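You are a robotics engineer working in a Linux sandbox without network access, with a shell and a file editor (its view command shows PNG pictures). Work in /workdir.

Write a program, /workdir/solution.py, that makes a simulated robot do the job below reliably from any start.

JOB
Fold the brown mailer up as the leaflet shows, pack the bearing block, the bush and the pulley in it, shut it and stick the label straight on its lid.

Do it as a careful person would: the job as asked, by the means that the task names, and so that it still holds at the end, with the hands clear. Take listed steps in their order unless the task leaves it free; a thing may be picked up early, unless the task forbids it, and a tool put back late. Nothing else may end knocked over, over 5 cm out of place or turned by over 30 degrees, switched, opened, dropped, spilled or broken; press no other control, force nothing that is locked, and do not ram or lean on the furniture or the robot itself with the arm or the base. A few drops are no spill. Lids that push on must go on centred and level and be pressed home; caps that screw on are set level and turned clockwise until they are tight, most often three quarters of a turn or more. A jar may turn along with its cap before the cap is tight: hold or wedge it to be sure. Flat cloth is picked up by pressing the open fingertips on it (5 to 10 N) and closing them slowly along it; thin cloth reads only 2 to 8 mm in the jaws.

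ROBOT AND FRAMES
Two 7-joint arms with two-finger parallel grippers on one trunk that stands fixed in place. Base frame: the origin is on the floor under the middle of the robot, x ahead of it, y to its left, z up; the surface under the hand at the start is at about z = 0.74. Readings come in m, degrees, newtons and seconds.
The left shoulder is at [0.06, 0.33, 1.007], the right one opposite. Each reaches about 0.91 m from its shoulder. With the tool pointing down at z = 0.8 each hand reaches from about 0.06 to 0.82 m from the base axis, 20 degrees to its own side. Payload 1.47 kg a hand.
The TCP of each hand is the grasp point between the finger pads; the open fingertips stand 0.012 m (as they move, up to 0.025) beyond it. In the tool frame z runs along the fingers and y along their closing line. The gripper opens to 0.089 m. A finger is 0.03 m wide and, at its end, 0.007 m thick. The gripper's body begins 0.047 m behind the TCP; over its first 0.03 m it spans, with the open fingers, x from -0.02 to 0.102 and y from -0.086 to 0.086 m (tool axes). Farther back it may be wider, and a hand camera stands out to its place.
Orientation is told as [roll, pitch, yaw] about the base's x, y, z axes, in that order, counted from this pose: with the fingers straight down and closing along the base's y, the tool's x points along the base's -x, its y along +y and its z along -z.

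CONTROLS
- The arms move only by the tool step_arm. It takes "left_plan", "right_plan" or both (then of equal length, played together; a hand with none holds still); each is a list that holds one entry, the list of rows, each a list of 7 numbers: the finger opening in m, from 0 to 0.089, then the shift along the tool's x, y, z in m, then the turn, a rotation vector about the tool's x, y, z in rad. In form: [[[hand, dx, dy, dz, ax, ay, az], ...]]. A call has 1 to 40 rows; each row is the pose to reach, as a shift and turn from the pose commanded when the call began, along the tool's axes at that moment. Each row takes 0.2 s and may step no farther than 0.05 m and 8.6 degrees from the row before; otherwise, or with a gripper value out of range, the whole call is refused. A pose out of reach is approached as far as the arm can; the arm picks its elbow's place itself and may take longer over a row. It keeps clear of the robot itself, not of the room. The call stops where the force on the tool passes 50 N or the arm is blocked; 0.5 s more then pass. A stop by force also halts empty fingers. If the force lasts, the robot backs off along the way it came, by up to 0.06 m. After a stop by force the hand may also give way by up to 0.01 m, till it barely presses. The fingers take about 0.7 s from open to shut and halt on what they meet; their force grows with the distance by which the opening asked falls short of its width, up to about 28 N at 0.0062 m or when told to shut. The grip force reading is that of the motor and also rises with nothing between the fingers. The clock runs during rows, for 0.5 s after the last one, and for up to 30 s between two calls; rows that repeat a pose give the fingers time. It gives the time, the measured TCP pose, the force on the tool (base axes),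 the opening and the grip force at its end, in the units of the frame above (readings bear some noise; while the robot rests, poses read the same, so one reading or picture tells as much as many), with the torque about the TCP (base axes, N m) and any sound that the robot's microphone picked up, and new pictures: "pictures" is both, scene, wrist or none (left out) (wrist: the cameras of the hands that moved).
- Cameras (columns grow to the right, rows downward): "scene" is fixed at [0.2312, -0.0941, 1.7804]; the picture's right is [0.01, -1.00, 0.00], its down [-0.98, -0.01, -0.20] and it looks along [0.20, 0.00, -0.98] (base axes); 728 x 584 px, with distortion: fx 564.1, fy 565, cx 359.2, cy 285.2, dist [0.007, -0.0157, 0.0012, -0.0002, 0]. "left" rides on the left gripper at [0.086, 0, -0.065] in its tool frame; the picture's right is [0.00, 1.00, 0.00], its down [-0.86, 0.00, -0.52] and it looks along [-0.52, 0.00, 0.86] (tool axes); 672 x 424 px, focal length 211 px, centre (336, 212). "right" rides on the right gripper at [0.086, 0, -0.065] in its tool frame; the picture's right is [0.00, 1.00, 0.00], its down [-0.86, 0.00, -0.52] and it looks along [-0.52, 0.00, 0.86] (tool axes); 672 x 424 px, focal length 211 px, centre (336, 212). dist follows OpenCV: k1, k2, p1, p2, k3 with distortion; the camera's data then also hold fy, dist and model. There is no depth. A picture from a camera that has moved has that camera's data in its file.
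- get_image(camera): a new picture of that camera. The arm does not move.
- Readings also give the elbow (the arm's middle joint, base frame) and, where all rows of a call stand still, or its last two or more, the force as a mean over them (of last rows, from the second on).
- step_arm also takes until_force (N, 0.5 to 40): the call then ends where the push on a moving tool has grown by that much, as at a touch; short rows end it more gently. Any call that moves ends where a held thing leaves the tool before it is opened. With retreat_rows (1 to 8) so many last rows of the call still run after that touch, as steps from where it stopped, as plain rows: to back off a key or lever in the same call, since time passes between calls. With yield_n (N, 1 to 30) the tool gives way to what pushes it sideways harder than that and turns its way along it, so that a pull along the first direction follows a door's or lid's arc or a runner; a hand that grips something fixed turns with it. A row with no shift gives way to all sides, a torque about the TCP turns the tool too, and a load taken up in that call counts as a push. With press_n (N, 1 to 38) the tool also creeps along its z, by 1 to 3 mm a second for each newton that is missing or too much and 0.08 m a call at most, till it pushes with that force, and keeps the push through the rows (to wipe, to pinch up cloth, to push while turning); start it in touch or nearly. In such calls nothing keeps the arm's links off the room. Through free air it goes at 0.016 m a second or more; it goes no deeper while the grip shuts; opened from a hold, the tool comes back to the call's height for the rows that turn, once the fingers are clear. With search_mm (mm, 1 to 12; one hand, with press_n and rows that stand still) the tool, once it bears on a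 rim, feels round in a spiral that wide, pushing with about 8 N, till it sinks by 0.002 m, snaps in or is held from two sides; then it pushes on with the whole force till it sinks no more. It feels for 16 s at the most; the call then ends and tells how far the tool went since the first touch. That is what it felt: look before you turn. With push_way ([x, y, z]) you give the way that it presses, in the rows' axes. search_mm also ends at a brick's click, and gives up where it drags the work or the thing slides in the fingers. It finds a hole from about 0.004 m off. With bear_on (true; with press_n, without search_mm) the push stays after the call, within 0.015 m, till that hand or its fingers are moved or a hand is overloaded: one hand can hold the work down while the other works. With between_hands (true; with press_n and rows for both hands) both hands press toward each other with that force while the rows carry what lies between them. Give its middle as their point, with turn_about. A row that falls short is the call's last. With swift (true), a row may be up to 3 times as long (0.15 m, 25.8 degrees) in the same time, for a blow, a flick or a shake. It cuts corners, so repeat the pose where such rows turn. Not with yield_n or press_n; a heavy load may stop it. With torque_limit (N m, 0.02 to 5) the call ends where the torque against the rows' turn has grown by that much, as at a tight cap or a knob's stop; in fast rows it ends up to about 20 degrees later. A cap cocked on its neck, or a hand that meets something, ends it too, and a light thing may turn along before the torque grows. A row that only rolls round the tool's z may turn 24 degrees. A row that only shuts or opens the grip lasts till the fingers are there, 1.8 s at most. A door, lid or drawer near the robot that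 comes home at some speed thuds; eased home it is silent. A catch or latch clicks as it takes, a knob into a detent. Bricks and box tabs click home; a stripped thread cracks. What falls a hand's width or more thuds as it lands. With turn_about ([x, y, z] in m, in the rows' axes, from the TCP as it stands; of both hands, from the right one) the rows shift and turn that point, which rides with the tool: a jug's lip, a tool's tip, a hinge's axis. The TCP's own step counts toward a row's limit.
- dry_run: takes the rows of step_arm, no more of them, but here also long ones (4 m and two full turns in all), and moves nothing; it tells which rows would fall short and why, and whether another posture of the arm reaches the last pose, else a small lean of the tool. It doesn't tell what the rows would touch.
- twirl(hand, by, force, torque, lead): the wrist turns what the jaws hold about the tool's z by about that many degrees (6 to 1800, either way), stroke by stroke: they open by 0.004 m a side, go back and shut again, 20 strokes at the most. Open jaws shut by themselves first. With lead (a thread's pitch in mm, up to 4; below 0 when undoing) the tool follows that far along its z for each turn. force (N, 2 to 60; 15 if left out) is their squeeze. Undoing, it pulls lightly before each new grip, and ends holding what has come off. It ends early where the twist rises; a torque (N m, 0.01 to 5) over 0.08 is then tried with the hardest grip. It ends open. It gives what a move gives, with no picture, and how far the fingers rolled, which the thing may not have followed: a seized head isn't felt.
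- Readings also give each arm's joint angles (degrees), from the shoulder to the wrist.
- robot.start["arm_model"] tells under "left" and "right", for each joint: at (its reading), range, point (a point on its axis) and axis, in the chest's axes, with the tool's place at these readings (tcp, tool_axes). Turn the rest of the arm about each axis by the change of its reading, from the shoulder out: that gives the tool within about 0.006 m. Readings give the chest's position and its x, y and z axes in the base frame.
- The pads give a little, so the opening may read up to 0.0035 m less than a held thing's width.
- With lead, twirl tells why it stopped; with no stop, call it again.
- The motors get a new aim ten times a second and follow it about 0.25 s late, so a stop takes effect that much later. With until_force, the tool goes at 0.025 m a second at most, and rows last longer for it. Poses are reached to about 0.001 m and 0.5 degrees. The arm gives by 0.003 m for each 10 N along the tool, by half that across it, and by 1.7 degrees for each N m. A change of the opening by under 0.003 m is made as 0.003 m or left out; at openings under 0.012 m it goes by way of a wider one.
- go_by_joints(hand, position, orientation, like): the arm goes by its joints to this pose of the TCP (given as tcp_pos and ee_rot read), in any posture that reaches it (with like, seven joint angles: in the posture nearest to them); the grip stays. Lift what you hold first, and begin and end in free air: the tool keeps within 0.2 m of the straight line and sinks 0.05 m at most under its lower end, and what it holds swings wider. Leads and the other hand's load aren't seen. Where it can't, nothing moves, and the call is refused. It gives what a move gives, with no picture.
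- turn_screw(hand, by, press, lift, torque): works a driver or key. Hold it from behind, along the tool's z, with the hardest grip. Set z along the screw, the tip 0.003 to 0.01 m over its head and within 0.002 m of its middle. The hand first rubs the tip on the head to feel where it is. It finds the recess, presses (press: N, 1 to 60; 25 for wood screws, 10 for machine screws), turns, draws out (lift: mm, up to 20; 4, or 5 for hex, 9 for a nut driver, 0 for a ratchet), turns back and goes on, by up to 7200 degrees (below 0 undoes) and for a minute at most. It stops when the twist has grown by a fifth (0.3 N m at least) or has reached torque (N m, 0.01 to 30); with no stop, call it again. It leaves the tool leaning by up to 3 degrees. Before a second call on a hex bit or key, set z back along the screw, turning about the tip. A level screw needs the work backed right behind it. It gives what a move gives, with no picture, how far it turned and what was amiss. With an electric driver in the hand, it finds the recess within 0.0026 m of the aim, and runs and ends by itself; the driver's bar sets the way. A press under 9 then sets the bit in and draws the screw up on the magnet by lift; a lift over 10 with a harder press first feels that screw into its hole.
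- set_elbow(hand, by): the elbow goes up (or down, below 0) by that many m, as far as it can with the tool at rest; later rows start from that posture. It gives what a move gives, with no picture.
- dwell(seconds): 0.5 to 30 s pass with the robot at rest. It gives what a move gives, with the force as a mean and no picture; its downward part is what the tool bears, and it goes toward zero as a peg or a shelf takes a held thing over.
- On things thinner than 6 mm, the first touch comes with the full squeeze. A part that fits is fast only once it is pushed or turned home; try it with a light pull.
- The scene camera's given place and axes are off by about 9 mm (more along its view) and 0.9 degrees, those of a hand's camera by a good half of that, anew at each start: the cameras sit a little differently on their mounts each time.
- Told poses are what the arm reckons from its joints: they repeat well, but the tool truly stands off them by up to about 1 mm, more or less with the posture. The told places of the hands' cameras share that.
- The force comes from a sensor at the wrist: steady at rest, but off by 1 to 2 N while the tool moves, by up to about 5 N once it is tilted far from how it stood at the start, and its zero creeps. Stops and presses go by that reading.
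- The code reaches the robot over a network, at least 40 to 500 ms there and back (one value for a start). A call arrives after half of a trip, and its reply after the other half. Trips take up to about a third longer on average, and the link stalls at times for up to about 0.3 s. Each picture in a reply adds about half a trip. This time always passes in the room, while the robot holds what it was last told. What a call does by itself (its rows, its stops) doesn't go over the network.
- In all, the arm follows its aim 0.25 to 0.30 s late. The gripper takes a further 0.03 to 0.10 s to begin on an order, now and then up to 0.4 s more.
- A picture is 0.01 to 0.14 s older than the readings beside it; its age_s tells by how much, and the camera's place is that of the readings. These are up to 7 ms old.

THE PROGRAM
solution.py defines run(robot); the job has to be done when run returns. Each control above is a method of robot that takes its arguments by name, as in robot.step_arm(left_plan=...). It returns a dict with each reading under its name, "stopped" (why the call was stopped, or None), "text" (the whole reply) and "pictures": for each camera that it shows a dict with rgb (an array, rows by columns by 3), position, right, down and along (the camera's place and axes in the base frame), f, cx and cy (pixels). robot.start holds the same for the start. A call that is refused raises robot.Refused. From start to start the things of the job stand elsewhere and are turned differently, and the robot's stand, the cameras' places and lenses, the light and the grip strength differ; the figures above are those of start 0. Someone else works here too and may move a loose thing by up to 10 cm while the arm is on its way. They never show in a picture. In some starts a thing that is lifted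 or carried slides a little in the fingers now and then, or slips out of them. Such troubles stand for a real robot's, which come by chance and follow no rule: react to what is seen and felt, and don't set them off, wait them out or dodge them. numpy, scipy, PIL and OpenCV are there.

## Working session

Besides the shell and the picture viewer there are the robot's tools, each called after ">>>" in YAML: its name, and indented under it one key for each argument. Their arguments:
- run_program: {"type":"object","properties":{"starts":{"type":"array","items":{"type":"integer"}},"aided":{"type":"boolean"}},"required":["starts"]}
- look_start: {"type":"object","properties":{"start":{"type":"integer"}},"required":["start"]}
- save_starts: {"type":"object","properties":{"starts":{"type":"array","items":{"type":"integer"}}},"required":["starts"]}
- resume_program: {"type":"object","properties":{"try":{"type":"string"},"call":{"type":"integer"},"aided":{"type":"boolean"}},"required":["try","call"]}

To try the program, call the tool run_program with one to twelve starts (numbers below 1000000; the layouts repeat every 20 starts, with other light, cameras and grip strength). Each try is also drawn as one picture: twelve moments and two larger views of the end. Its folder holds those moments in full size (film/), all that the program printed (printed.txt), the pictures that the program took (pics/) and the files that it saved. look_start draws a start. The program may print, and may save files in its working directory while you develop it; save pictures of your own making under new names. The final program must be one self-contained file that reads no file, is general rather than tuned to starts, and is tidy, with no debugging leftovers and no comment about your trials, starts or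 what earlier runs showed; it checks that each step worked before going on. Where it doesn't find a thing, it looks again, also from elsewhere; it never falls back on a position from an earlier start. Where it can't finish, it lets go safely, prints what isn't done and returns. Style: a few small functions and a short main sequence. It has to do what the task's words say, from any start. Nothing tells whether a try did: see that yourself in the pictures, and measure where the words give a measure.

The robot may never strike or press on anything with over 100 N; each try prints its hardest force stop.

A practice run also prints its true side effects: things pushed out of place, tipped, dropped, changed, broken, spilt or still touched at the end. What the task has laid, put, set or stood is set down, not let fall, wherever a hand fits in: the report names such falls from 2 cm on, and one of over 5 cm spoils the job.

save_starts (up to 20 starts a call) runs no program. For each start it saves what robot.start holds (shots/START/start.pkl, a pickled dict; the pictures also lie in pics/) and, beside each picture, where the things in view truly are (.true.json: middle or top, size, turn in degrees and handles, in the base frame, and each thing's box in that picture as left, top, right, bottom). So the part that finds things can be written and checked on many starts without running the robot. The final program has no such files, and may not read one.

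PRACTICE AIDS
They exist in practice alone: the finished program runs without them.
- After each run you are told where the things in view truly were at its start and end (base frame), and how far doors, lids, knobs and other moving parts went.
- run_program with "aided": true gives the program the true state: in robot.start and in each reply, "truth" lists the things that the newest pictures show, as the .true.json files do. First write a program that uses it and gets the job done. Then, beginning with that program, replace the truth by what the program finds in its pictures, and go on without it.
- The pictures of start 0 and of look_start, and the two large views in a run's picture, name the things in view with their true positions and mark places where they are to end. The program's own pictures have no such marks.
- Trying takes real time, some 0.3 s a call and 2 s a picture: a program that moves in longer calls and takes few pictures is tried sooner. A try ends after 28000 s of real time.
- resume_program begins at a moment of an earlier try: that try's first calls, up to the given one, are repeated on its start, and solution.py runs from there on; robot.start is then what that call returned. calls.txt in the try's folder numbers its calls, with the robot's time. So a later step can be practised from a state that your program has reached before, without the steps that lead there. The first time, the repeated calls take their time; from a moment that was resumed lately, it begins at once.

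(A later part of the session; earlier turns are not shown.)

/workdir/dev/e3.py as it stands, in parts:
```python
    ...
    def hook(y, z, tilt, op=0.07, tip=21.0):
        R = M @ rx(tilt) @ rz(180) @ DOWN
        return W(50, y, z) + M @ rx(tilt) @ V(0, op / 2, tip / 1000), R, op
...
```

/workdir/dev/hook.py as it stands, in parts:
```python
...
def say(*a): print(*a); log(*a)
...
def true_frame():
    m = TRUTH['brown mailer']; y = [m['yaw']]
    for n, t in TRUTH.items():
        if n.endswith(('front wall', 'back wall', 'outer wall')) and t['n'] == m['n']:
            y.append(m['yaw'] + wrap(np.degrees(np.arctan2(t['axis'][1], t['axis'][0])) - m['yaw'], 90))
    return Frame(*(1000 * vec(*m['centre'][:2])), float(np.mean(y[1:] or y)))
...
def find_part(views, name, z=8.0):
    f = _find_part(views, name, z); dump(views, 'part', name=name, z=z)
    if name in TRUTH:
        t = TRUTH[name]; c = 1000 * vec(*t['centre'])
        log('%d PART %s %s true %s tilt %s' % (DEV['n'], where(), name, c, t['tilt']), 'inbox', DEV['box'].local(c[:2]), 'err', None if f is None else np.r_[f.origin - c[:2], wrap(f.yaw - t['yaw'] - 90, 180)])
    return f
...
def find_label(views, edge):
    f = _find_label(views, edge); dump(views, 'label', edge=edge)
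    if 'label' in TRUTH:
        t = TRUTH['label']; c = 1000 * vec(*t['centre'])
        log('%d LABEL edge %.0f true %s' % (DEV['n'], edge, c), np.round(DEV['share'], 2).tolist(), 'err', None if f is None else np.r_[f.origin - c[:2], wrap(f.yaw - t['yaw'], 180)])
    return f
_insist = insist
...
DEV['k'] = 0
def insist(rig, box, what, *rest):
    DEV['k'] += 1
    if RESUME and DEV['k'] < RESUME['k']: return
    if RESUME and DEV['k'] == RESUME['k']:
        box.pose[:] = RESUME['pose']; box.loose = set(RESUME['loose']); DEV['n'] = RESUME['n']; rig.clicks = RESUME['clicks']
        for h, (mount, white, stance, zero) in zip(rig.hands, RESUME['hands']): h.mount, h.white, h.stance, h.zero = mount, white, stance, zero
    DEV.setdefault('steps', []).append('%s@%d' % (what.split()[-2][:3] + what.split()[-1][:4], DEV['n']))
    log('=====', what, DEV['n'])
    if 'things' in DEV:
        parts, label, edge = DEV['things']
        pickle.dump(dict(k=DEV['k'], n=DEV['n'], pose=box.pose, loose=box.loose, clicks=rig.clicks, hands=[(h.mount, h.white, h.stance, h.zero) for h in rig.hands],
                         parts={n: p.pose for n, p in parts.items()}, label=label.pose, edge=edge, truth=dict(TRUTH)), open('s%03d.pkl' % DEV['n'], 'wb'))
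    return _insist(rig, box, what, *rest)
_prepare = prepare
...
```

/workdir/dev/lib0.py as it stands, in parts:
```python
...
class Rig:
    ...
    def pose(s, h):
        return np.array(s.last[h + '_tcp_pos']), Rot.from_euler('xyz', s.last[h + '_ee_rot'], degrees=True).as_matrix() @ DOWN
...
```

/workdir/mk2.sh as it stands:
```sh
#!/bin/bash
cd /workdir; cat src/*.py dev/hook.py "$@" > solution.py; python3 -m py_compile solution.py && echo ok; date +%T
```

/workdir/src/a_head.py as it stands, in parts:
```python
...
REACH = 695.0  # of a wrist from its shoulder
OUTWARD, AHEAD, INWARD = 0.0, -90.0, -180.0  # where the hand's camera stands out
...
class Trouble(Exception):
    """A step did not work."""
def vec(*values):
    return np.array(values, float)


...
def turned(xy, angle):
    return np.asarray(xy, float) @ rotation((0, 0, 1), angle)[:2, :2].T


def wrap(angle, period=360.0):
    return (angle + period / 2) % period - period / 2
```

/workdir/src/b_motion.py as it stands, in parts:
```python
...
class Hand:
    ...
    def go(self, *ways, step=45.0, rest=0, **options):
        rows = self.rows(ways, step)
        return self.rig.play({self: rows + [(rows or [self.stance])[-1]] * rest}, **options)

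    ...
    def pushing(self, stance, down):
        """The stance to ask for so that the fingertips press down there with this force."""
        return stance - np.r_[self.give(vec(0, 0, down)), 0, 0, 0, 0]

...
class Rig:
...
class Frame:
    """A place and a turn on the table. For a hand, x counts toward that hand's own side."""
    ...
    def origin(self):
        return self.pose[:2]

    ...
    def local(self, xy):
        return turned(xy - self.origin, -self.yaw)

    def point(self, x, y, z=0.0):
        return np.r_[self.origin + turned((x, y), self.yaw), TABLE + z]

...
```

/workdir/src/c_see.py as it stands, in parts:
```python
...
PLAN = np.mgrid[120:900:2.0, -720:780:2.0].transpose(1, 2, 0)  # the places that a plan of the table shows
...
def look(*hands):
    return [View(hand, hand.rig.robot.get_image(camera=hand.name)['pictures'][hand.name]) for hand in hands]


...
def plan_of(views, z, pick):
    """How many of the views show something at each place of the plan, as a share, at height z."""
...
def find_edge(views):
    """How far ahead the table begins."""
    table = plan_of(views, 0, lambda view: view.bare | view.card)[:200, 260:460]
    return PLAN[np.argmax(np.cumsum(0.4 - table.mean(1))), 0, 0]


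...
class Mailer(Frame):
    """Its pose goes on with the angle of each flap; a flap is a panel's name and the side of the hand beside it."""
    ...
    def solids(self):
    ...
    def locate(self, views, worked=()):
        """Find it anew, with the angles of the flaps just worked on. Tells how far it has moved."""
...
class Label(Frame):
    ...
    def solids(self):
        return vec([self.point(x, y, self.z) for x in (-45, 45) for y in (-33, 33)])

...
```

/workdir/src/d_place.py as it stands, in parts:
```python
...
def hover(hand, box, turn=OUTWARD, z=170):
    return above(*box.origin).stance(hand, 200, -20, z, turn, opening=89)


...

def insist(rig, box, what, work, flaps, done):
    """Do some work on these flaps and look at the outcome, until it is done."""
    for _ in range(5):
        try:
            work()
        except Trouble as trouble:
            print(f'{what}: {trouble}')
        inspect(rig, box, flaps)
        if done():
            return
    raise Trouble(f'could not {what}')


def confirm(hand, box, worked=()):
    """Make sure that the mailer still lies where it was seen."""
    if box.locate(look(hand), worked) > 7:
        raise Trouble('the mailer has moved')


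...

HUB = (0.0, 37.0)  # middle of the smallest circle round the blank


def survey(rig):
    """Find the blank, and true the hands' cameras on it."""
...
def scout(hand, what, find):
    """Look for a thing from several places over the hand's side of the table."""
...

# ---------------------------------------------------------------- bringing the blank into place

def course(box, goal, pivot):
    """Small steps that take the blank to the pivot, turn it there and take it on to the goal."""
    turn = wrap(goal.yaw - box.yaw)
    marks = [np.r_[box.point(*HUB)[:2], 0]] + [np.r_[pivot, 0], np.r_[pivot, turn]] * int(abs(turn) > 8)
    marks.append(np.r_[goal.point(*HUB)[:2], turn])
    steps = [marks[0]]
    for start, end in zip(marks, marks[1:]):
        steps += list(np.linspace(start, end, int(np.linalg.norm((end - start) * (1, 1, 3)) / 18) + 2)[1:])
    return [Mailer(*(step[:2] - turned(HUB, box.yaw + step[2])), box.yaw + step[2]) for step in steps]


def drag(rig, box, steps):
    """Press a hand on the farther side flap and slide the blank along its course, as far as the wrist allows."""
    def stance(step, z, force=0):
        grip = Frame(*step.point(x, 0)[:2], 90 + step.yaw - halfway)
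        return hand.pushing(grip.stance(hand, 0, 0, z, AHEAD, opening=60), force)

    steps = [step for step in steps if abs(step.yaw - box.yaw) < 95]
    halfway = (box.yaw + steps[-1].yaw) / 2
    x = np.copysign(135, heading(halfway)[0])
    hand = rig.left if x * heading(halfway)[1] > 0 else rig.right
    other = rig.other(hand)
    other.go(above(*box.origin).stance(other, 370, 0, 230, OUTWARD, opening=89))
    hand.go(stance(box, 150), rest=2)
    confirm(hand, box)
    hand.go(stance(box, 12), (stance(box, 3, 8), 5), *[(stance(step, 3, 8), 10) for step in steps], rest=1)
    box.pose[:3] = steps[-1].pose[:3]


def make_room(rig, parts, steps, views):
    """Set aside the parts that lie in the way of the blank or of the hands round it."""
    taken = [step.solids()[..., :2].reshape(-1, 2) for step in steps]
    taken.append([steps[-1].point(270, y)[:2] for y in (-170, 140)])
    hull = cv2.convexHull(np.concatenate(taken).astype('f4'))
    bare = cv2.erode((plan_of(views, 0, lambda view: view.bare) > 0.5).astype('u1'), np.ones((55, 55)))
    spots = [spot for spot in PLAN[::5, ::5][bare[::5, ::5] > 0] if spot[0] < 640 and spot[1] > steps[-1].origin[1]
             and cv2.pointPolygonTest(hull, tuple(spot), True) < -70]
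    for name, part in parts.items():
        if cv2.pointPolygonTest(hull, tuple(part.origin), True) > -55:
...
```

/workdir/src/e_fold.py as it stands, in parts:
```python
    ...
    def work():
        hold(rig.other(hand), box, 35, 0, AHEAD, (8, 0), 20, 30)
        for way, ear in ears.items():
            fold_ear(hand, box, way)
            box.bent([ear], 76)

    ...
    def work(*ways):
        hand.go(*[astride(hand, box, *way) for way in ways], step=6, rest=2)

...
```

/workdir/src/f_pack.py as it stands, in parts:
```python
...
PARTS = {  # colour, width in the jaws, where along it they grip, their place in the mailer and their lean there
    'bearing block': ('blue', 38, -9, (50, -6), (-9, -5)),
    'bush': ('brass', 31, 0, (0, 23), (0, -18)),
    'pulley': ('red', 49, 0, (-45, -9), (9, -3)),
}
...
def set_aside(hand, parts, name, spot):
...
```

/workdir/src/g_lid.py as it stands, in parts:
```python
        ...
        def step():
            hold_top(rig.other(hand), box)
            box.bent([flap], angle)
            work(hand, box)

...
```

```bash
cd /workdir; sed -n 134,182p runs/079_start0/log.txt | cut -c1-200; ls runs/079_start0 runs/079_start0/film
```

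```text
===== lock a side wall 130
131 t=250 hold<close_side r tip [35.2  0.1] 15.4 err [ 0.2  0.1 -1. ] F [-0.6 -0.4] -0.7 op 19.7 q3 38 q7 48 
132 t=252 hold<close_side r tip [35.9 -0.3] 5.2 err [ 0.9 -0.3  0.3] F [ 0.3 -0.3] 1.9 op 19.7 q3 36 q7 49 
133 t=254 bear<hold r tip [40.6 -0.3] 1.2 err [-0.9 -7.8 15.1] F [ 7.1 -0.2] 30.5 op 21.6 q3 36 q7 49 
134 t=255 bear<hold r tip [40.8 -0.2] 0.9 err [-5.4 -7.5 16. ] F [0.2 0.2] 30.3 op 22.1 q3 36 q7 48 
135 t=255 LOOK confirm<hold [0.83]  at [468.  -15.   84.9] tilt 0 err [ 0.6  1.4 -0.2] fw=66/67 bw=65/62 l=0/3 feR=73/75 feL=74/75 beR=72/74 beL=76/74
136 t=259 lift_flap<close_side l tip [240.1   0.7] 120.2 err [0.1 0.7 0.2] F [-0.2 -0.3] 0.0 op 23.5 q3 3 q7 8 
137 t=261 lever<lift_flap l tip [225.1   0.3] 12.3 err [-0.4  0.3 -0.3] F [ 0.4 -0.5] -0.3 op 23.5 q3 3 q7 -9 
138 t=262 lever<lift_flap l tip [218.3   0.1] 2.9 err [-0.1  0.1  0.3] F [-0.2  0.6] 0.5 op 23.5 q3 4 q7 -8 
139 t=264 bear<lever l tip [215.8   0.3] 3.1 err [ 1.8 -0.3  0.9] F [2.8 0.3] 1.8 op 24.5 q3 4 q7 -8 
140 t=265 bear<lever l tip [215.3   0.4] 3.1 err [ 4.3 -0.3  0.7] F [ 5.5 -0. ] 1.9 op 24.7 q3 4 q7 -7 
141 t=266 bear<lever l tip [215.2   0.2] 3.2 err [ 5.5 -0.4  0.5] F [ 7.1 -0.2] 0.8 op 25.2 q3 4 q7 -7 
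142 t=267 bear<lever l tip [215.1   0.1] 3.0 err [ 5.9 -0.6  0.8] F [7.4 0.2] 1.9 op 25.2 q3 4 q7 -7 
143 t=269 lever<lift_flap l tip [188.   0.] 54.6 err [ 4.3 -2.1  3.1] F [6.1 0.4] 6.8 op 24.7 q3 4 q7 -0 
144 t=270 lever<lift_flap l tip [210.9   0.3] 65.0 err [0.9 0.3 0.3] F [-0.4  0.4] 0.1 op 23.5 q3 3 q7 -4 
145 t=271 lift_flap<close_side l tip [248.3   0.6] 62.8 err [-0.2  0.6  0.2] F [-0.4  0.3] 0.4 op 23.5 q3 1 q7 -9 
146 t=273 roll_side<close_side l tip [220.    0.5] 11.6 err [ 0.9  0.5 -0.6] F [-0.5  0.1] 0.3 op 36.0 q3 4 q7 -26 
147 t=280 roll_side<close_side l tip [47.7 -0.3] 111.1 err [ 0.  -0.3 -0.2] F [0.  0.5] 1.5 op 36.0 q3 12 q7 5 
148 t=285 roll_side<close_side l tip [81.4 -0.3] 37.0 err [ 0.1 -0.3 -0. ] F [-1.5 -0.8] 1.5 op 42.5 q3 4 q7 28 
150 t=288 back_off<draw_walls r tip [55.4 -2. ] 100.6 err [0.3 0.1 0.6] F [0.2 0.7] 0.3 op 19.2 q3 47 q7 36 
151 t=292 draw_walls<close_side r tip [102.5   0.2] 72.0 err [-0.5  0.2  0. ] F [0.3 0.5] 0.3 op 66.0 q3 49 q7 134 
152 t=294 draw_walls<close_side r tip [104.    1.2] 54.1 err [-0.5 -0.9  3. ] F [0.5 0.3] 7.2 op 67.2 q3 47 q7 136 
153 t=322 draw_walls<close_side r tip [100.    0.7] 43.6 err [-1.2 -4.1  8.5] F [3.9 0.3] 17.2 op 15.6 q3 46 q7 138 
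154 t=324 seat_side<close_side l tip [89.7 15.9] 27.6 err [ 0.2 -2.1  1.7] F [ 1.1 -1.2] 5.3 op 25.2 q3 6 q7 19 
155 t=327 seat_side<close_side l tip [87.  13.4] 17.9 err [ -2.4 -12.2  16.9] F [ 2.2 -1.8] 32.1 op 40.1 q3 6 q7 19 
156 t=330 seat_side<close_side l tip [96.8 18.6] 23.7 err [1.5 0.6 0.8] F [2.1 2.6] 4.3 op 10.3 q3 6 q7 18 
157 t=332 seat_side<close_side l tip [97.5 16.5] 18.9 err [-1.4 -8.8 17.3] F [3.7 2.9] 35.8 op 10.1 q3 6 q7 18 
158 t=334 seat_side<close_side l tip [96.7 15.5] 17.2 err [-2.2 -9.6 16.3] F [2.9 3.8] 31.5 op 11.5 q3 6 q7 18 
159 t=337 seat_side<close_side l tip [94.5 18.2] 25.4 err [ 2.   0.2 -0.6] F [1.8 1.3] 0.3 op 15.1 q3 7 q7 18 
160 t=340 seat_side<close_side l tip [89.3 14.2] 17.5 err [ -0.1 -11.4  16.6] F [6.7 3.9] 33.2 op 40.1 q3 7 q7 19 
161 t=343 seat_side<close_side l tip [96.7 17.7] 23.2 err [ 1.4 -0.3  0.2] F [1.6 0.9] 0.5 op 10.1 q3 6 q7 19 
162 t=345 seat_side<close_side l tip [96.9 16.4] 19.3 err [-1.9 -8.9 17.6] F [3.8 3.5] 34.1 op 10.1 q3 6 q7 18 
163 t=347 seat_side<close_side l tip [96.2 15. ] 17.1 err [ -2.6 -10.1  16.2] F [2.8 3.7] 30.6 op 11.5 q3 6 q7 18 
164 t=349 seat_side<close_side l tip [94.3 18.2] 25.4 err [ 1.8  0.2 -0.6] F [1.8 0.9] 0.1 op 14.9 q3 7 q7 18 
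165 t=352 seat_side<close_side l tip [89.6 14.2] 17.3 err [  0.3 -11.3  16.3] F [6.6 3.6] 32.9 op 37.2 q3 7 q7 19 
166 t=355 seat_side<close_side l tip [96.6 17.7] 23.3 err [ 1.4 -0.3  0.4] F [3.2 2. ] 3.0 op 9.6 q3 7 q7 19 
167 t=357 seat_side<close_side l tip [96.7 16.2] 19.3 err [-2.2 -9.1 17.6] F [3.5 2.8] 34.5 op 10.1 q3 6 q7 18 
168 t=359 seat_side<close_side l tip [96.1 14.7] 16.9 err [ -2.8 -10.4  16. ] F [2.4 2. ] 29.7 op 11.5 q3 7 q7 18 
169 t=361 seat_side<close_side l tip [93.4 18.3] 25.5 err [ 0.9  0.3 -0.5] F [1.6 1.5] 0.3 op 16.1 q3 7 q7 18 
170 t=362 back_off<stand_back l tip [ 92.9 -26.1] 98.5 err [-0.5  2.1 -1.5] F [-3.3  2.5] -3.9 op 21.1 q3 7 q7 19 
172 t=365 back_off<stand_back r tip [98.5  2.1] 100.1 err [-0.4  0.2  0.1] F [0.7 0.4] 0.7 op 18.5 q3 50 q7 130 
173 t=370 stand_back<inspect l tip [202.2  -2.3] 169.2 err [ 1.2 -1.  -0.8] F [-0.5  0.3] 0.0 op 88.8 q3 -8 q7 108 
173 t=370 stand_back<inspect r tip [197.7 -39.1] 169.7 err [ 0.4 -0.6 -0.3] F [0.8 0.7] 0.9 op 88.8 q3 42 q7 103 
175 t=370 LOOK inspect<close_side [0.6, 0.83] BAD at [499. -10.  79.] tilt 0 err [ 1.2  0.2 -0.1] fw=71/-99 bw=67/-99 feR=72/75 feL=73/-99 beR=55/57 beL=75/74 owL=51/51 rL=43/36 iwL=47/75
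176 t=374 hold<close_side r tip [34.6  0.2] 16.5 err [-0.4  0.2  0.2] F [-0.6 -0.5] -1.1 op 20.4 q3 41 q7 59 
177 t=375 hold<close_side r tip [34.8 -0.1] 5.1 err [-0.2 -0.1  0.3] F [0.6 0.2] 2.6 op 20.4 q3 39 q7 60 
178 t=378 bear<hold r tip [40.2 -0.1] 1.3 err [-2.3 -7.5 15.9] F [ 6.3 -1.4] 29.5 op 21.6 q3 39 q7 59 
179 t=379 bear<hold r tip [40.4 -0.1] 1.1 err [-6.8 -6.5 17.3] F [0.4 0.1] 29.8 op 22.1 q3 39 q7 59 
180 t=379 LOOK confirm<hold [0.63]  at [499. -10.  79.] tilt 0 err [ 1.3  0.5 -0.3] fw=71/70 bw=67/66 feR=75/75 feL=73/-99 beR=57/57 beL=74/-99 owL=51/-99 rL=36/36 iwL=75/-99
runs/079_start0:
calls.txt
film
film.png
log.txt
pics
printed.txt
s057.pkl
s089.pkl
s100.pkl
s115.pkl
s130.pkl
solution.py
v006.pkl
v008.pkl
v019.pkl
v030.pkl
v042.pkl
v049.pkl
v052.pkl
v057.pkl
v062.pkl
v074.pkl
v083.pkl
v089.pkl
v093.pkl
v100.pkl
v105.pkl
v115.pkl
v120.pkl
v130.pkl
v135.pkl
v175.pkl
v180.pkl
v196.pkl
v201.pkl
v218.pkl
v223.pkl

runs/079_start0/film:
00_0s.png
01_30s.png
02_55s.png
03_81s.png
04_106s.png
05_137s.png
06_172s.png
07_219s.png
08_273s.png
09_359s.png
10_450s.png
11_533s.png
```

```bash
cd /workdir; awk '/===== lock a side wall/{c++} c==1' runs/079_start1/log.txt | cut -c1-180 | head -40
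```

```text
===== lock a side wall 154
155 t=358 hold<close_side r tip [35.2 -0.1] 16.2 err [ 0.2 -0.1 -0.1] F [-0.1 -0.3] -0.5 op 20.3 q3 22 q7 40 
156 t=359 hold<close_side r tip [34.8 -0.3] 5.1 err [-0.2 -0.3  0.3] F [0.5 0.4] 1.2 op 20.3 q3 21 q7 40 
157 t=362 bear<hold r tip [40.5 -0.3] 1.2 err [-1.5 -8.1 15.5] F [6.9 0.2] 28.1 op 22.4 q3 21 q7 40 
158 t=364 bear<hold r tip [40.8 -0.3] 0.9 err [-6.3 -8.9 18.1] F [-0.3 -1.5] 29.0 op 23.1 q3 22 q7 39 
159 t=364 LOOK confirm<hold [0.87]  at [460.  -12.   83.7] tilt 0 err [-0.2  2.2 -0.5] fw=66/67 bw=63/61 feR=73/76 feL=76/76 beR=69/73 beL=75/76
160 t=368 lift_flap<close_side l tip [240.1  -0.2] 120.4 err [ 0.1 -0.2  0.4] F [ 0.  -0.2] 0.3 op 24.1 q3 -14 q7 7 
161 t=370 lever<lift_flap l tip [226.    0.5] 12.7 err [0.5 0.5 0. ] F [-0.1 -0.6] -0.6 op 24.1 q3 -16 q7 -16 
162 t=372 lever<lift_flap l tip [217.9   0.4] 3.2 err [-0.6  0.4  0.5] F [0.2 0.5] 0.7 op 24.1 q3 -15 q7 -16 
163 t=374 bear<lever l tip [216.4   0.6] 3.0 err [2.1 0.1 0.7] F [3.5 0.2] 0.8 op 24.8 q3 -15 q7 -16 
164 t=375 bear<lever l tip [215.9   0.6] 2.8 err [ 4.1 -0.3  1. ] F [6.5 0.7] 2.2 op 25.2 q3 -15 q7 -15 
165 t=377 bear<lever l tip [215.9   0.5] 3.0 err [ 4.8 -0.7  1. ] F [7.  1.1] 2.8 op 25.2 q3 -15 q7 -15 
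166 t=378 bear<lever l tip [215.7   0.4] 3.0 err [ 5.2 -1.2  0.7] F [8.  0.2] 2.4 op 25.5 q3 -15 q7 -15 
167 t=380 lever<lift_flap l tip [188.    0.7] 55.3 err [ 3.1 -2.2  3.6] F [ 5.  -1.8] 5.4 op 24.8 q3 -16 q7 -5 
168 t=382 lever<lift_flap l tip [210.2   0.3] 65.1 err [0.2 0.3 0.4] F [-0.1  0.5] 0.6 op 24.1 q3 -17 q7 -8 
169 t=383 lift_flap<close_side l tip [248.8   1. ] 62.9 err [0.3 1.  0.3] F [0.2 0.7] 0.7 op 24.1 q3 -19 q7 -13 
170 t=385 roll_side<close_side l tip [219.1   1.1] 12.7 err [0.  1.1 0.5] F [0.  0.3] 0.9 op 36.0 q3 -14 q7 -32 
171 t=391 roll_side<close_side l tip [47.9  0.7] 111.8 err [0.2 0.7 0.5] F [0.4 0.1] 1.8 op 36.0 q3 -6 q7 1 
172 t=397 roll_side<close_side l tip [81.   0.4] 37.9 err [-0.2  0.4  0.9] F [-0.3  0.4] 1.9 op 42.3 q3 -14 q7 21 
174 t=401 back_off<draw_walls r tip [54.9 -1.4] 100.1 err [0.3 0.7 0.1] F [ 0.6 -0. ] -0.1 op 19.2 q3 25 q7 34 
175 t=406 draw_walls<close_side r tip [102.5   0.1] 72.1 err [-0.5  0.1  0.1] F [0.3 0.1] 0.5 op 65.5 q3 26 q7 130 
176 t=408 draw_walls<close_side r tip [103.7   1.3] 54.8 err [-0.8 -0.8  3.6] F [0.4 0.9] 8.3 op 67.9 q3 26 q7 131 
177 t=427 draw_walls<close_side r tip [100.4   0.9] 43.3 err [-1.  -3.7  8. ] F [ 2.  -0.5] 15.4 op 16.1 q3 25 q7 132 
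178 t=430 seat_side<close_side l tip [89.2 16.3] 29.1 err [-0.3 -1.7  3.2] F [ 1.3 -2.1] 5.2 op 24.8 q3 -10 q7 12 
179 t=433 seat_side<close_side l tip [86.2 14.4] 18.3 err [ -2.9 -11.2  17.1] F [ 2.8 -0.2] 30.9 op 39.5 q3 -10 q7 12 
180 t=436 seat_side<close_side l tip [96. 19.] 23.9 err [0.8 1.  0.9] F [2.4 0.9] 1.5 op 10.1 q3 -9 q7 11 
181 t=439 seat_side<close_side l tip [96.4 17.4] 19.2 err [-2.2 -7.8 17.3] F [3.  2.8] 33.3 op 10.1 q3 -9 q7 11 
182 t=441 seat_side<close_side l tip [95.1 16.3] 17.5 err [-3.5 -8.8 16.3] F [3.8 4.4] 30.9 op 12.9 q3 -9 q7 10 
183 t=443 seat_side<close_side l tip [93.1 18.6] 26.1 err [0.6 0.6 0.1] F [2.2 1.5] -0.3 op 16.8 q3 -9 q7 12 
184 t=446 seat_side<close_side l tip [87.9 15.3] 16.8 err [ -1.2 -10.2  15.6] F [5.6 1.8] 28.7 op 39.5 q3 -9 q7 12 
185 t=449 seat_side<close_side l tip [96.2 17.8] 23.3 err [ 1.  -0.2  0.4] F [3.1 0.8] 0.6 op 9.5 q3 -8 q7 12 
186 t=452 seat_side<close_side l tip [96.3 16. ] 18.8 err [-2.3 -9.2 16.9] F [3.1 1.4] 32.2 op 10.1 q3 -9 q7 12 
187 t=454 seat_side<close_side l tip [95.8 15.3] 15.9 err [-2.8 -9.8 14.8] F [ 1.  -0.8] 25.4 op 11.2 q3 -8 q7 11 heard: click, click
188 t=456 back_off<stand_back r tip [100.   2.] 99.8 err [ 0.2  1.  -0.2] F [ 0.1 -0.1] 0.2 op 16.8 q3 26 q7 128 
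189 t=458 back_off<stand_back l tip [ 95.8 -36.9] 101.0 err [0.1 0.4 1. ] F [-0.   0.7] 0.6 op 17.5 q3 -8 q7 13 
190 t=462 stand_back<inspect l tip [201.1   4.4] 170.4 err [0.1 0.5 0.4] F [-0.2  0.4] 0.9 op 88.6 q3 -23 q7 110 
190 t=462 stand_back<inspect r tip [195.8 -44.1] 169.7 err [-0.4 -0.4 -0.3] F [0.2 0.3] 0.2 op 88.9 q3 19 q7 105 
192 t=462 LOOK inspect<close_side [0.67, 0.76]  at [458.  -12.   84.2] tilt 0 err [ 0.9  0.1 -0.2] fw=92/-99 bw=88/-99 feR=70/76 feL=46/90 beR=68/-99 beL=74/90 owL=89/90 rL=93/87 i
```

```bash
cd /workdir; cat mont.py; python3 mont.py 2 1 runs/079_start0/film/08_273s.png runs/079_start0/film/09_359s.png; cat dev/side.py; python3 - <<'E'
import json
t=json.load(open('shots/0/pics/'+[f for f in __import__('os').listdir('shots/0/pics') if f.endswith('scene.true.json')][0]))
for x in (t if isinstance(t,list) else t.get('things',t)):
    if 'mailer' in x['name'] and ('left' in x['name'] or x['name']=='brown mailer'): print(x)
E
```

```text
import sys,glob
from PIL import Image
# usage: mont.py cols scale files...
cols=int(sys.argv[1]); sc=float(sys.argv[2]); ims=[]
for f in sys.argv[3:]:
    box=None
    if ':' in f: f,b=f.split(':'); box=tuple(map(int,b.split(',')))
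    for ff in sorted(glob.glob(f)):
        im=Image.open(ff).convert('RGB')
        if box: im=im.crop(box)
        ims.append(im.resize((int(im.width*sc),int(im.height*sc)),Image.LANCZOS))
w=max(i.width for i in ims); h=max(i.height for i in ims)
W=Image.new('RGB',(w*cols,h*((len(ims)+cols-1)//cols)))
for i,im in enumerate(ims): W.paste(im,((i%cols)*w,(i//cols)*h))
W.save('/workdir/pics/a.png'); print(W.size,len(ims))
(1280, 400) 2
def corner_stance(hand, box, x, z, opening, lean, finger):
    """Stance with the pad's tip of the outer (1) or inner (-1) finger at (x, z)."""
    cos, sin = heading(lean)
    stance = box.stance(hand, x - finger * opening / 2 * cos, 0, 0, AHEAD, (lean, 0), opening)
    stance[2] += z + finger * opening / 2 * sin - (7 + opening / 2) * abs(sin)
    return stance
def lift_flap(hand, box, force=8, angle=54):
    def stance(lift, out=0.0, up=0.0):
        return corner_stance(hand, box, 165 + 64.3 * heading(lift)[0] + out, 64.3 * heading(lift)[1] + 0.6 + up, 24, 10, 1)
    def push(lift):
        return force * (heading(lift)[0] * box.direction(hand, 1, 0) + vec(0, 0, heading(lift)[1]))
    hand.go(stance(0, 8, 80), stance(0, 8, 10), rest=2)
    hand.tare()
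    hand.go((stance(0, 8), 6), (stance(0, 1), 2.5))
    hand.bear(push(0) + vec(0, 0, 1.5), 1.3)
    felt(hand, box, 'bite')
    offset = hand.stance[:3] - stance(0)[:3] + hand.give(push(0))
    hand.go(*[stance(a) + np.r_[offset - hand.give(push(0.6 * a)), 0, 0, 0, 0] for a in np.linspace(0, angle, 7)[1:]], step=12, rest=2)
    felt(hand, box, 'pried')
    hand.go(stance(angle, 4, 4), stance(angle, 18, 10), stance(0, 30, 60))
def draw_walls(hand, box):
    def stance(x, z, opening, force=0):
        return box.stance(hand, x, 0, z, OUTWARD, (0, 0), opening) - np.r_[hand.give(vec(0, 0, force)), 0, 0, 0, 0]
    hand.go(stance(103, 110, 66), stance(103, 72, 66), rest=2)
    hand.tare()
    hand.go(stance(103, 63, 66), stance(103, 56, 66, 8), step=5, rest=2)
    felt(hand, box, 'on ears')
    hand.go(*[stance(*a) for a in ((102, 53, 48, 10), (100, 49, 30, 13), (98, 46, 16, 18))], step=3, rest=2)
    felt(hand, box, 'drawn'); peek(hand.rig, 'scene', ''); peek(hand.rig, hand.name, '')
def roll_side(hand, box):
    def outer(x, z, opening=36, lean=20):
        return corner_stance(hand, box, x, z, opening, lean, 1)
    def arc(a, r):
        return outer(*(vec(98.3, 1.5) + r * heading(a)))
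    def over(a, *rest):
        return outer(*(vec(96.5, 71.3) + 47 * heading(a)), *rest)
    def inner(x, z, lean=0):
        return corner_stance(hand, box, x, z, 102.5 - x, lean, -1)
    hand.go(outer(240, 70), outer(236, 6), rest=2); hand.tare()
    hand.go((arc(2, 125), 5), *[(arc(a, r), 10) for a, r in ((10, 121), (20, 117), (30, 113), (45, 109))], rest=2)
    felt(hand, box, 'raised'); peek(hand.rig, hand.name, '')
    hand.go(*[(arc(a, 109), 14) for a in (55, 65, 75)], rest=2)
    felt(hand, box, 'raised'); peek(hand.rig, hand.name, '')
    hand.go(*[(arc(a, 109), 14) for a in (85, 95, 108)], rest=2)
    felt(hand, box, 'raised'); peek(hand.rig, hand.name, '')
    hand.go(over(150, 36, 25), over(175, 36, 30), over(175, 0, 30), outer(52, 76, 0, 0), inner(51, 77, -3), inner(50, 55), inner(60, 37), step=10, rest=2)
    felt(hand, box, 'rolled'); peek(hand.rig, hand.name, '')
def astride(hand, box, inner, outer, z, force=0, y=18):
    return box.stance(hand, (inner + outer) / 2, y, z, AHEAD, (0, -32), outer - inner) - np.r_[hand.give(vec(0, 0, force)), 0, 0, 0, 0]
def seat_side(hand, box):
    st = lambda *a: astride(hand, box, *a)
    for tag, ways in (('lean', [st(64, 101, 30, 0, 12), st(70, 101, 19), st(78, 101, 18)]), ('press', [st(78, 101, 13, 15), st(68, 105, 10, 22), st(66, 105, 9, 25)]),
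                      ('ease', [st(67, 103, 14), st(72, 101, 18), st(82, 101, 17), st(92, 98.5, 15)]), ('press', [st(92, 98.5, 9, 24)]), ('relax', [st(89.5, 101, 8, 24)])):
        hand.go(*ways, step=6, rest=2)
        felt(hand, box, tag); peek(hand.rig, hand.name, '')
def unload(hand, height):
    hand.stance[:3] -= hand.give(hand.force()); hand.ease(height); hand.go(rest=2); hand.resync()
{'name': 'brown mailer', 'centre': [0.572, -0.072, 0.741], 'size': [0.196, 0.108, 0.003], 'yaw': 42.0, 'tilt': 0, 'foot_top_z': [0.74, 0.743], 'box': [296, 167, 406, 278]}
{'name': 'brown mailer left front ear', 'centre': [0.539, -0.214, 0.741], 'handles': [[0.523, -0.223, 0.741]], 'moves': 'turns', 'axis': [-0.66, 0.75, 0.0], 'pivot': [0.559, -0.2, 0.741], 'now': -0.0, 'shut_open': [90.0, 0.0], 'box': [407, 218, 441, 256]}
{'name': 'brown mailer left outer wall', 'centre': [0.475, -0.159, 0.741], 'moves': 'turns', 'axis': [-0.66, 0.75, 0.0], 'pivot': [0.499, -0.138, 0.741], 'now': -0.0, 'shut_open': [90.0, 0.0], 'box': [364, 240, 430, 303]}
{'name': 'brown mailer left wall top', 'centre': [0.449, -0.182, 0.741], 'moves': 'turns', 'axis': [-0.66, 0.75, 0.0], 'pivot': [0.452, -0.18, 0.741], 'now': 0.0, 'shut_open': [90.0, 0.0], 'box': [388, 265, 431, 304]}
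{'name': 'brown mailer left inner wall', 'centre': [0.424, -0.205, 0.741], 'handles': [[0.406, -0.22, 0.741]], 'moves': 'turns', 'axis': [-0.66, 0.75, 0.0], 'pivot': [0.447, -0.184, 0.741], 'now': 0.0, 'shut_open': [90.0, 0.0], 'box': [390, 269, 452, 327]}
{'name': 'brown mailer left back ear', 'centre': [0.428, -0.088, 0.741], 'handles': [[0.417, -0.103, 0.741]], 'moves': 'turns', 'axis': [-0.66, 0.75, 0.0], 'pivot': [0.444, -0.071, 0.741], 'now': 0.0, 'shut_open': [90.0, 0.0], 'box': [339, 277, 378, 312]}
```

View /workdir/pics/a.png

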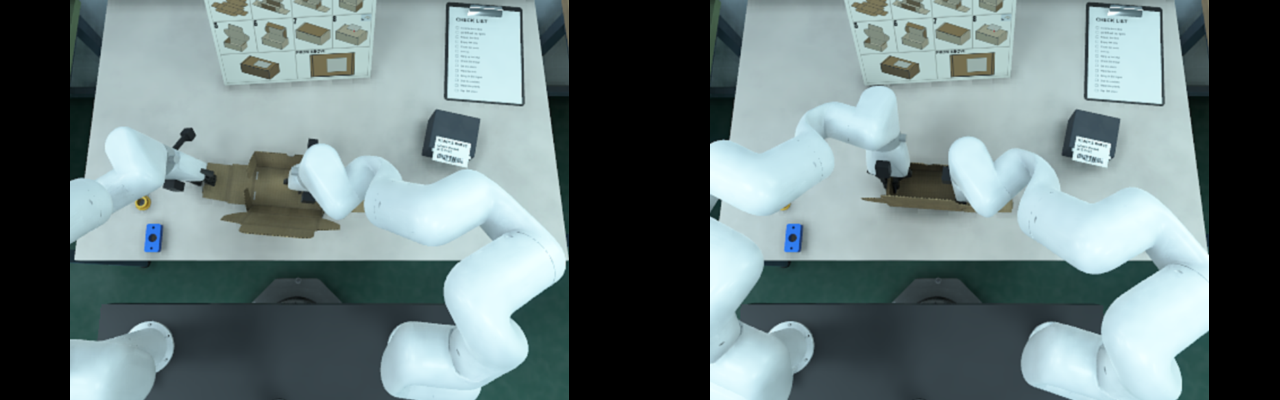

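```bash
cd /workdir; mkdir -p old/src1; cp src/*.py old/src1/; python3 - <<'E'
s=open('src/d_place.py').read()
a=s.index('# ---------------------------------------------------------------- bringing the blank into place')
s=s[:a]+'''# ---------------------------------------------------------------- bringing the blank into place

def drag(hand, box, place):
    """Press a hand on the middle of the blank and slide it to a place. The hand stays on it."""
    def stance(xy, z, force=0):
        return hand.pushing(Frame(*xy, 90).stance(hand, 0, 0, z, OUTWARD, (10, 0), 10), force)

    other, hub = hand.rig.other(hand), box.point(*HUB)[:2]
    other.go(hover(other, Frame(*min(hub, place, key=lambda xy: other.side * xy[1]), 90), z=200))
    hand.go(stance(hub, 130), stance(hub, 14), rest=1)
    confirm(other, box)
    hand.go((stance(hub, 3, 8), 5), (stance(place, 3, 8), 12), rest=1)
    box.pose[:2] += place - hub


def arc(hand, box, pivot, turn, push, edge):
    """The places along which a hand can push an edge of the blank round the pivot, toward this turn."""
    places = []
    for angle in np.sign(turn) * np.linspace(-5, abs(turn), int(abs(turn) / 3) + 3):
        arm = turned(vec(np.sign(turn) * push[0], push[1]) - HUB, box.yaw + angle)
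        meets_table_edge = turn * arm[1] < 0 and abs(pivot[0] + arm[0] - edge) < 28
        if hand.side * arm[1] > -45 or np.linalg.norm(pivot + arm - hand.shoulder) > REACH or meets_table_edge:
            break
        places.append((pivot + arm, angle))
    return places


def shove(hand, box, places):
    """Push the blank round with the fingertips on the table, while the other hand pins its middle."""
    def stance(xy, z):
        return Frame(*xy, 90).stance(hand, 0, 0, z, OUTWARD)

    hand.go(stance(places[0][0], 130), stance(places[0][0], 12), rest=1)
    if hand.go(stance(places[0][0], 2), step=3, until_force=4):
        raise Trouble('the fingertips came down on the blank')
    hand.go(*[(stance(xy, -0.6), 12) for xy, _ in places], (stance(places[-2][0], 0), 12), rest=1)
    hub = box.point(*HUB)[:2]
    box.pose[2] += places[-1][1]
    box.pose[:2] += hub - box.point(*HUB)[:2]


def make_room(rig, parts, box, goal, views):
    """Set aside the parts that lie in the way of the blank or of the hands round it."""
    turns = box.yaw + np.linspace(0, wrap(goal.yaw - box.yaw), 12)
    steps = [box] + [Mailer(*(goal.point(*HUB)[:2] - turned(HUB, yaw)), yaw) for yaw in turns]
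    taken = [step.solids()[..., :2].reshape(-1, 2) for step in steps] + [[goal.point(270, y)[:2] for y in (-170, 140)]]
    hull = cv2.convexHull(np.concatenate(taken).astype('f4'))
    bare = cv2.erode((plan_of(views, 0, lambda view: view.bare) > 0.5).astype('u1'), np.ones((55, 55)))
    spots = [spot for spot in PLAN[::5, ::5][bare[::5, ::5] > 0] if spot[0] < 640 and spot[1] > goal.origin[1]
             and cv2.pointPolygonTest(hull, tuple(spot), True) < -70]
    for name, part in parts.items():
        if cv2.pointPolygonTest(hull, tuple(part.origin), True) > -55:
            free = [spot for spot in spots if all(np.linalg.norm(spot - other.origin) > 105 for other in parts.values())]
            if not free:
                raise Trouble(f'there is no room for the {name}')
            spot = Frame(*min(free, key=lambda spot: np.linalg.norm(spot - part.origin)), 90)
            set_aside(rig.left, parts, name, spot)


def slide(rig, box, goal, edge):
    """Take the blank to its place and turn it as far toward its goal as one push can."""
    pivot, turn = goal.point(*HUB)[:2], wrap(goal.yaw - box.yaw)
    if abs(turn) < 4:
        return drag(rig.right, box, pivot)
    hand, push = max(((hand, push) for hand in rig.hands for push in PUSHES),
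                     key=lambda choice: len(arc(choice[0], box, pivot, turn, choice[1], edge)))
    drag(rig.other(hand), box, pivot)
    box.locate(look(hand))
    places = arc(hand, box, box.point(*HUB)[:2], wrap(goal.yaw - box.yaw), push, edge)
    if len(places) > 2:
        shove(hand, box, places)


def prepare(rig):
    """Find everything and bring the blank before the robot, lid toward it, with room to work."""
    box, views = survey(rig)
    edge = find_edge(views[-2:])
    label = find_label(views, edge) or scout(rig.right, 'label', lambda views: find_label(views, edge))
    parts = {name: find_part(views, name) or scout(rig.left, name, lambda views: find_part(views, name)) for name in PARTS}
    feeder_side = max(label.point(x, y)[1] for x in (-60, 60) for y in (33, -110))
    goal = Frame(np.clip(470, edge + 125, edge + 245), max(feeder_side + 320, -10), 90)
    make_room(rig, parts, box, goal, views)
    insist(rig, box, 'slide the blank into place', lambda: slide(rig, box, goal, edge), [],
           lambda: np.abs(goal.local(box.origin)).max() < 20 and abs(wrap(box.yaw - goal.yaw)) < 4, tries=8)
    return box, parts, label, edge
'''
s=s.replace("def insist(rig, box, what, work, flaps, done):","def insist(rig, box, what, work, flaps, done, tries=5):").replace("    for _ in range(5):\n        try:\n            work()","    for _ in range(tries):\n        try:\n            work()")
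s=s.replace("HUB = (0.0, 37.0)  # middle of the smallest circle round the blank\n","HUB = (0.0, 37.0)  # middle of the smallest circle round the blank\nPUSHES = ((185, -61), (-185, 61), (93, 243))  # where fingertips on its edges turn it to the left\n")
open('src/d_place.py','w').write(s)
h=open('dev/hook.py').read()
h=h.replace("def insist(rig, box, what, *rest):","def insist(rig, box, what, *rest, **kw):").replace("return _insist(rig, box, what, *rest)","return _insist(rig, box, what, *rest, **kw)")
open('dev/hook.py','w').write(h)
E
cat > dev/x3.py <<'E'
def _run(robot):
    rig = Rig(robot)
    prepare(rig)
    say('placed', true_frame().pose, 'after', rig.reply['time'])
E
./mk2.sh dev/x3.py
```

```text
ok
12:37:39
```

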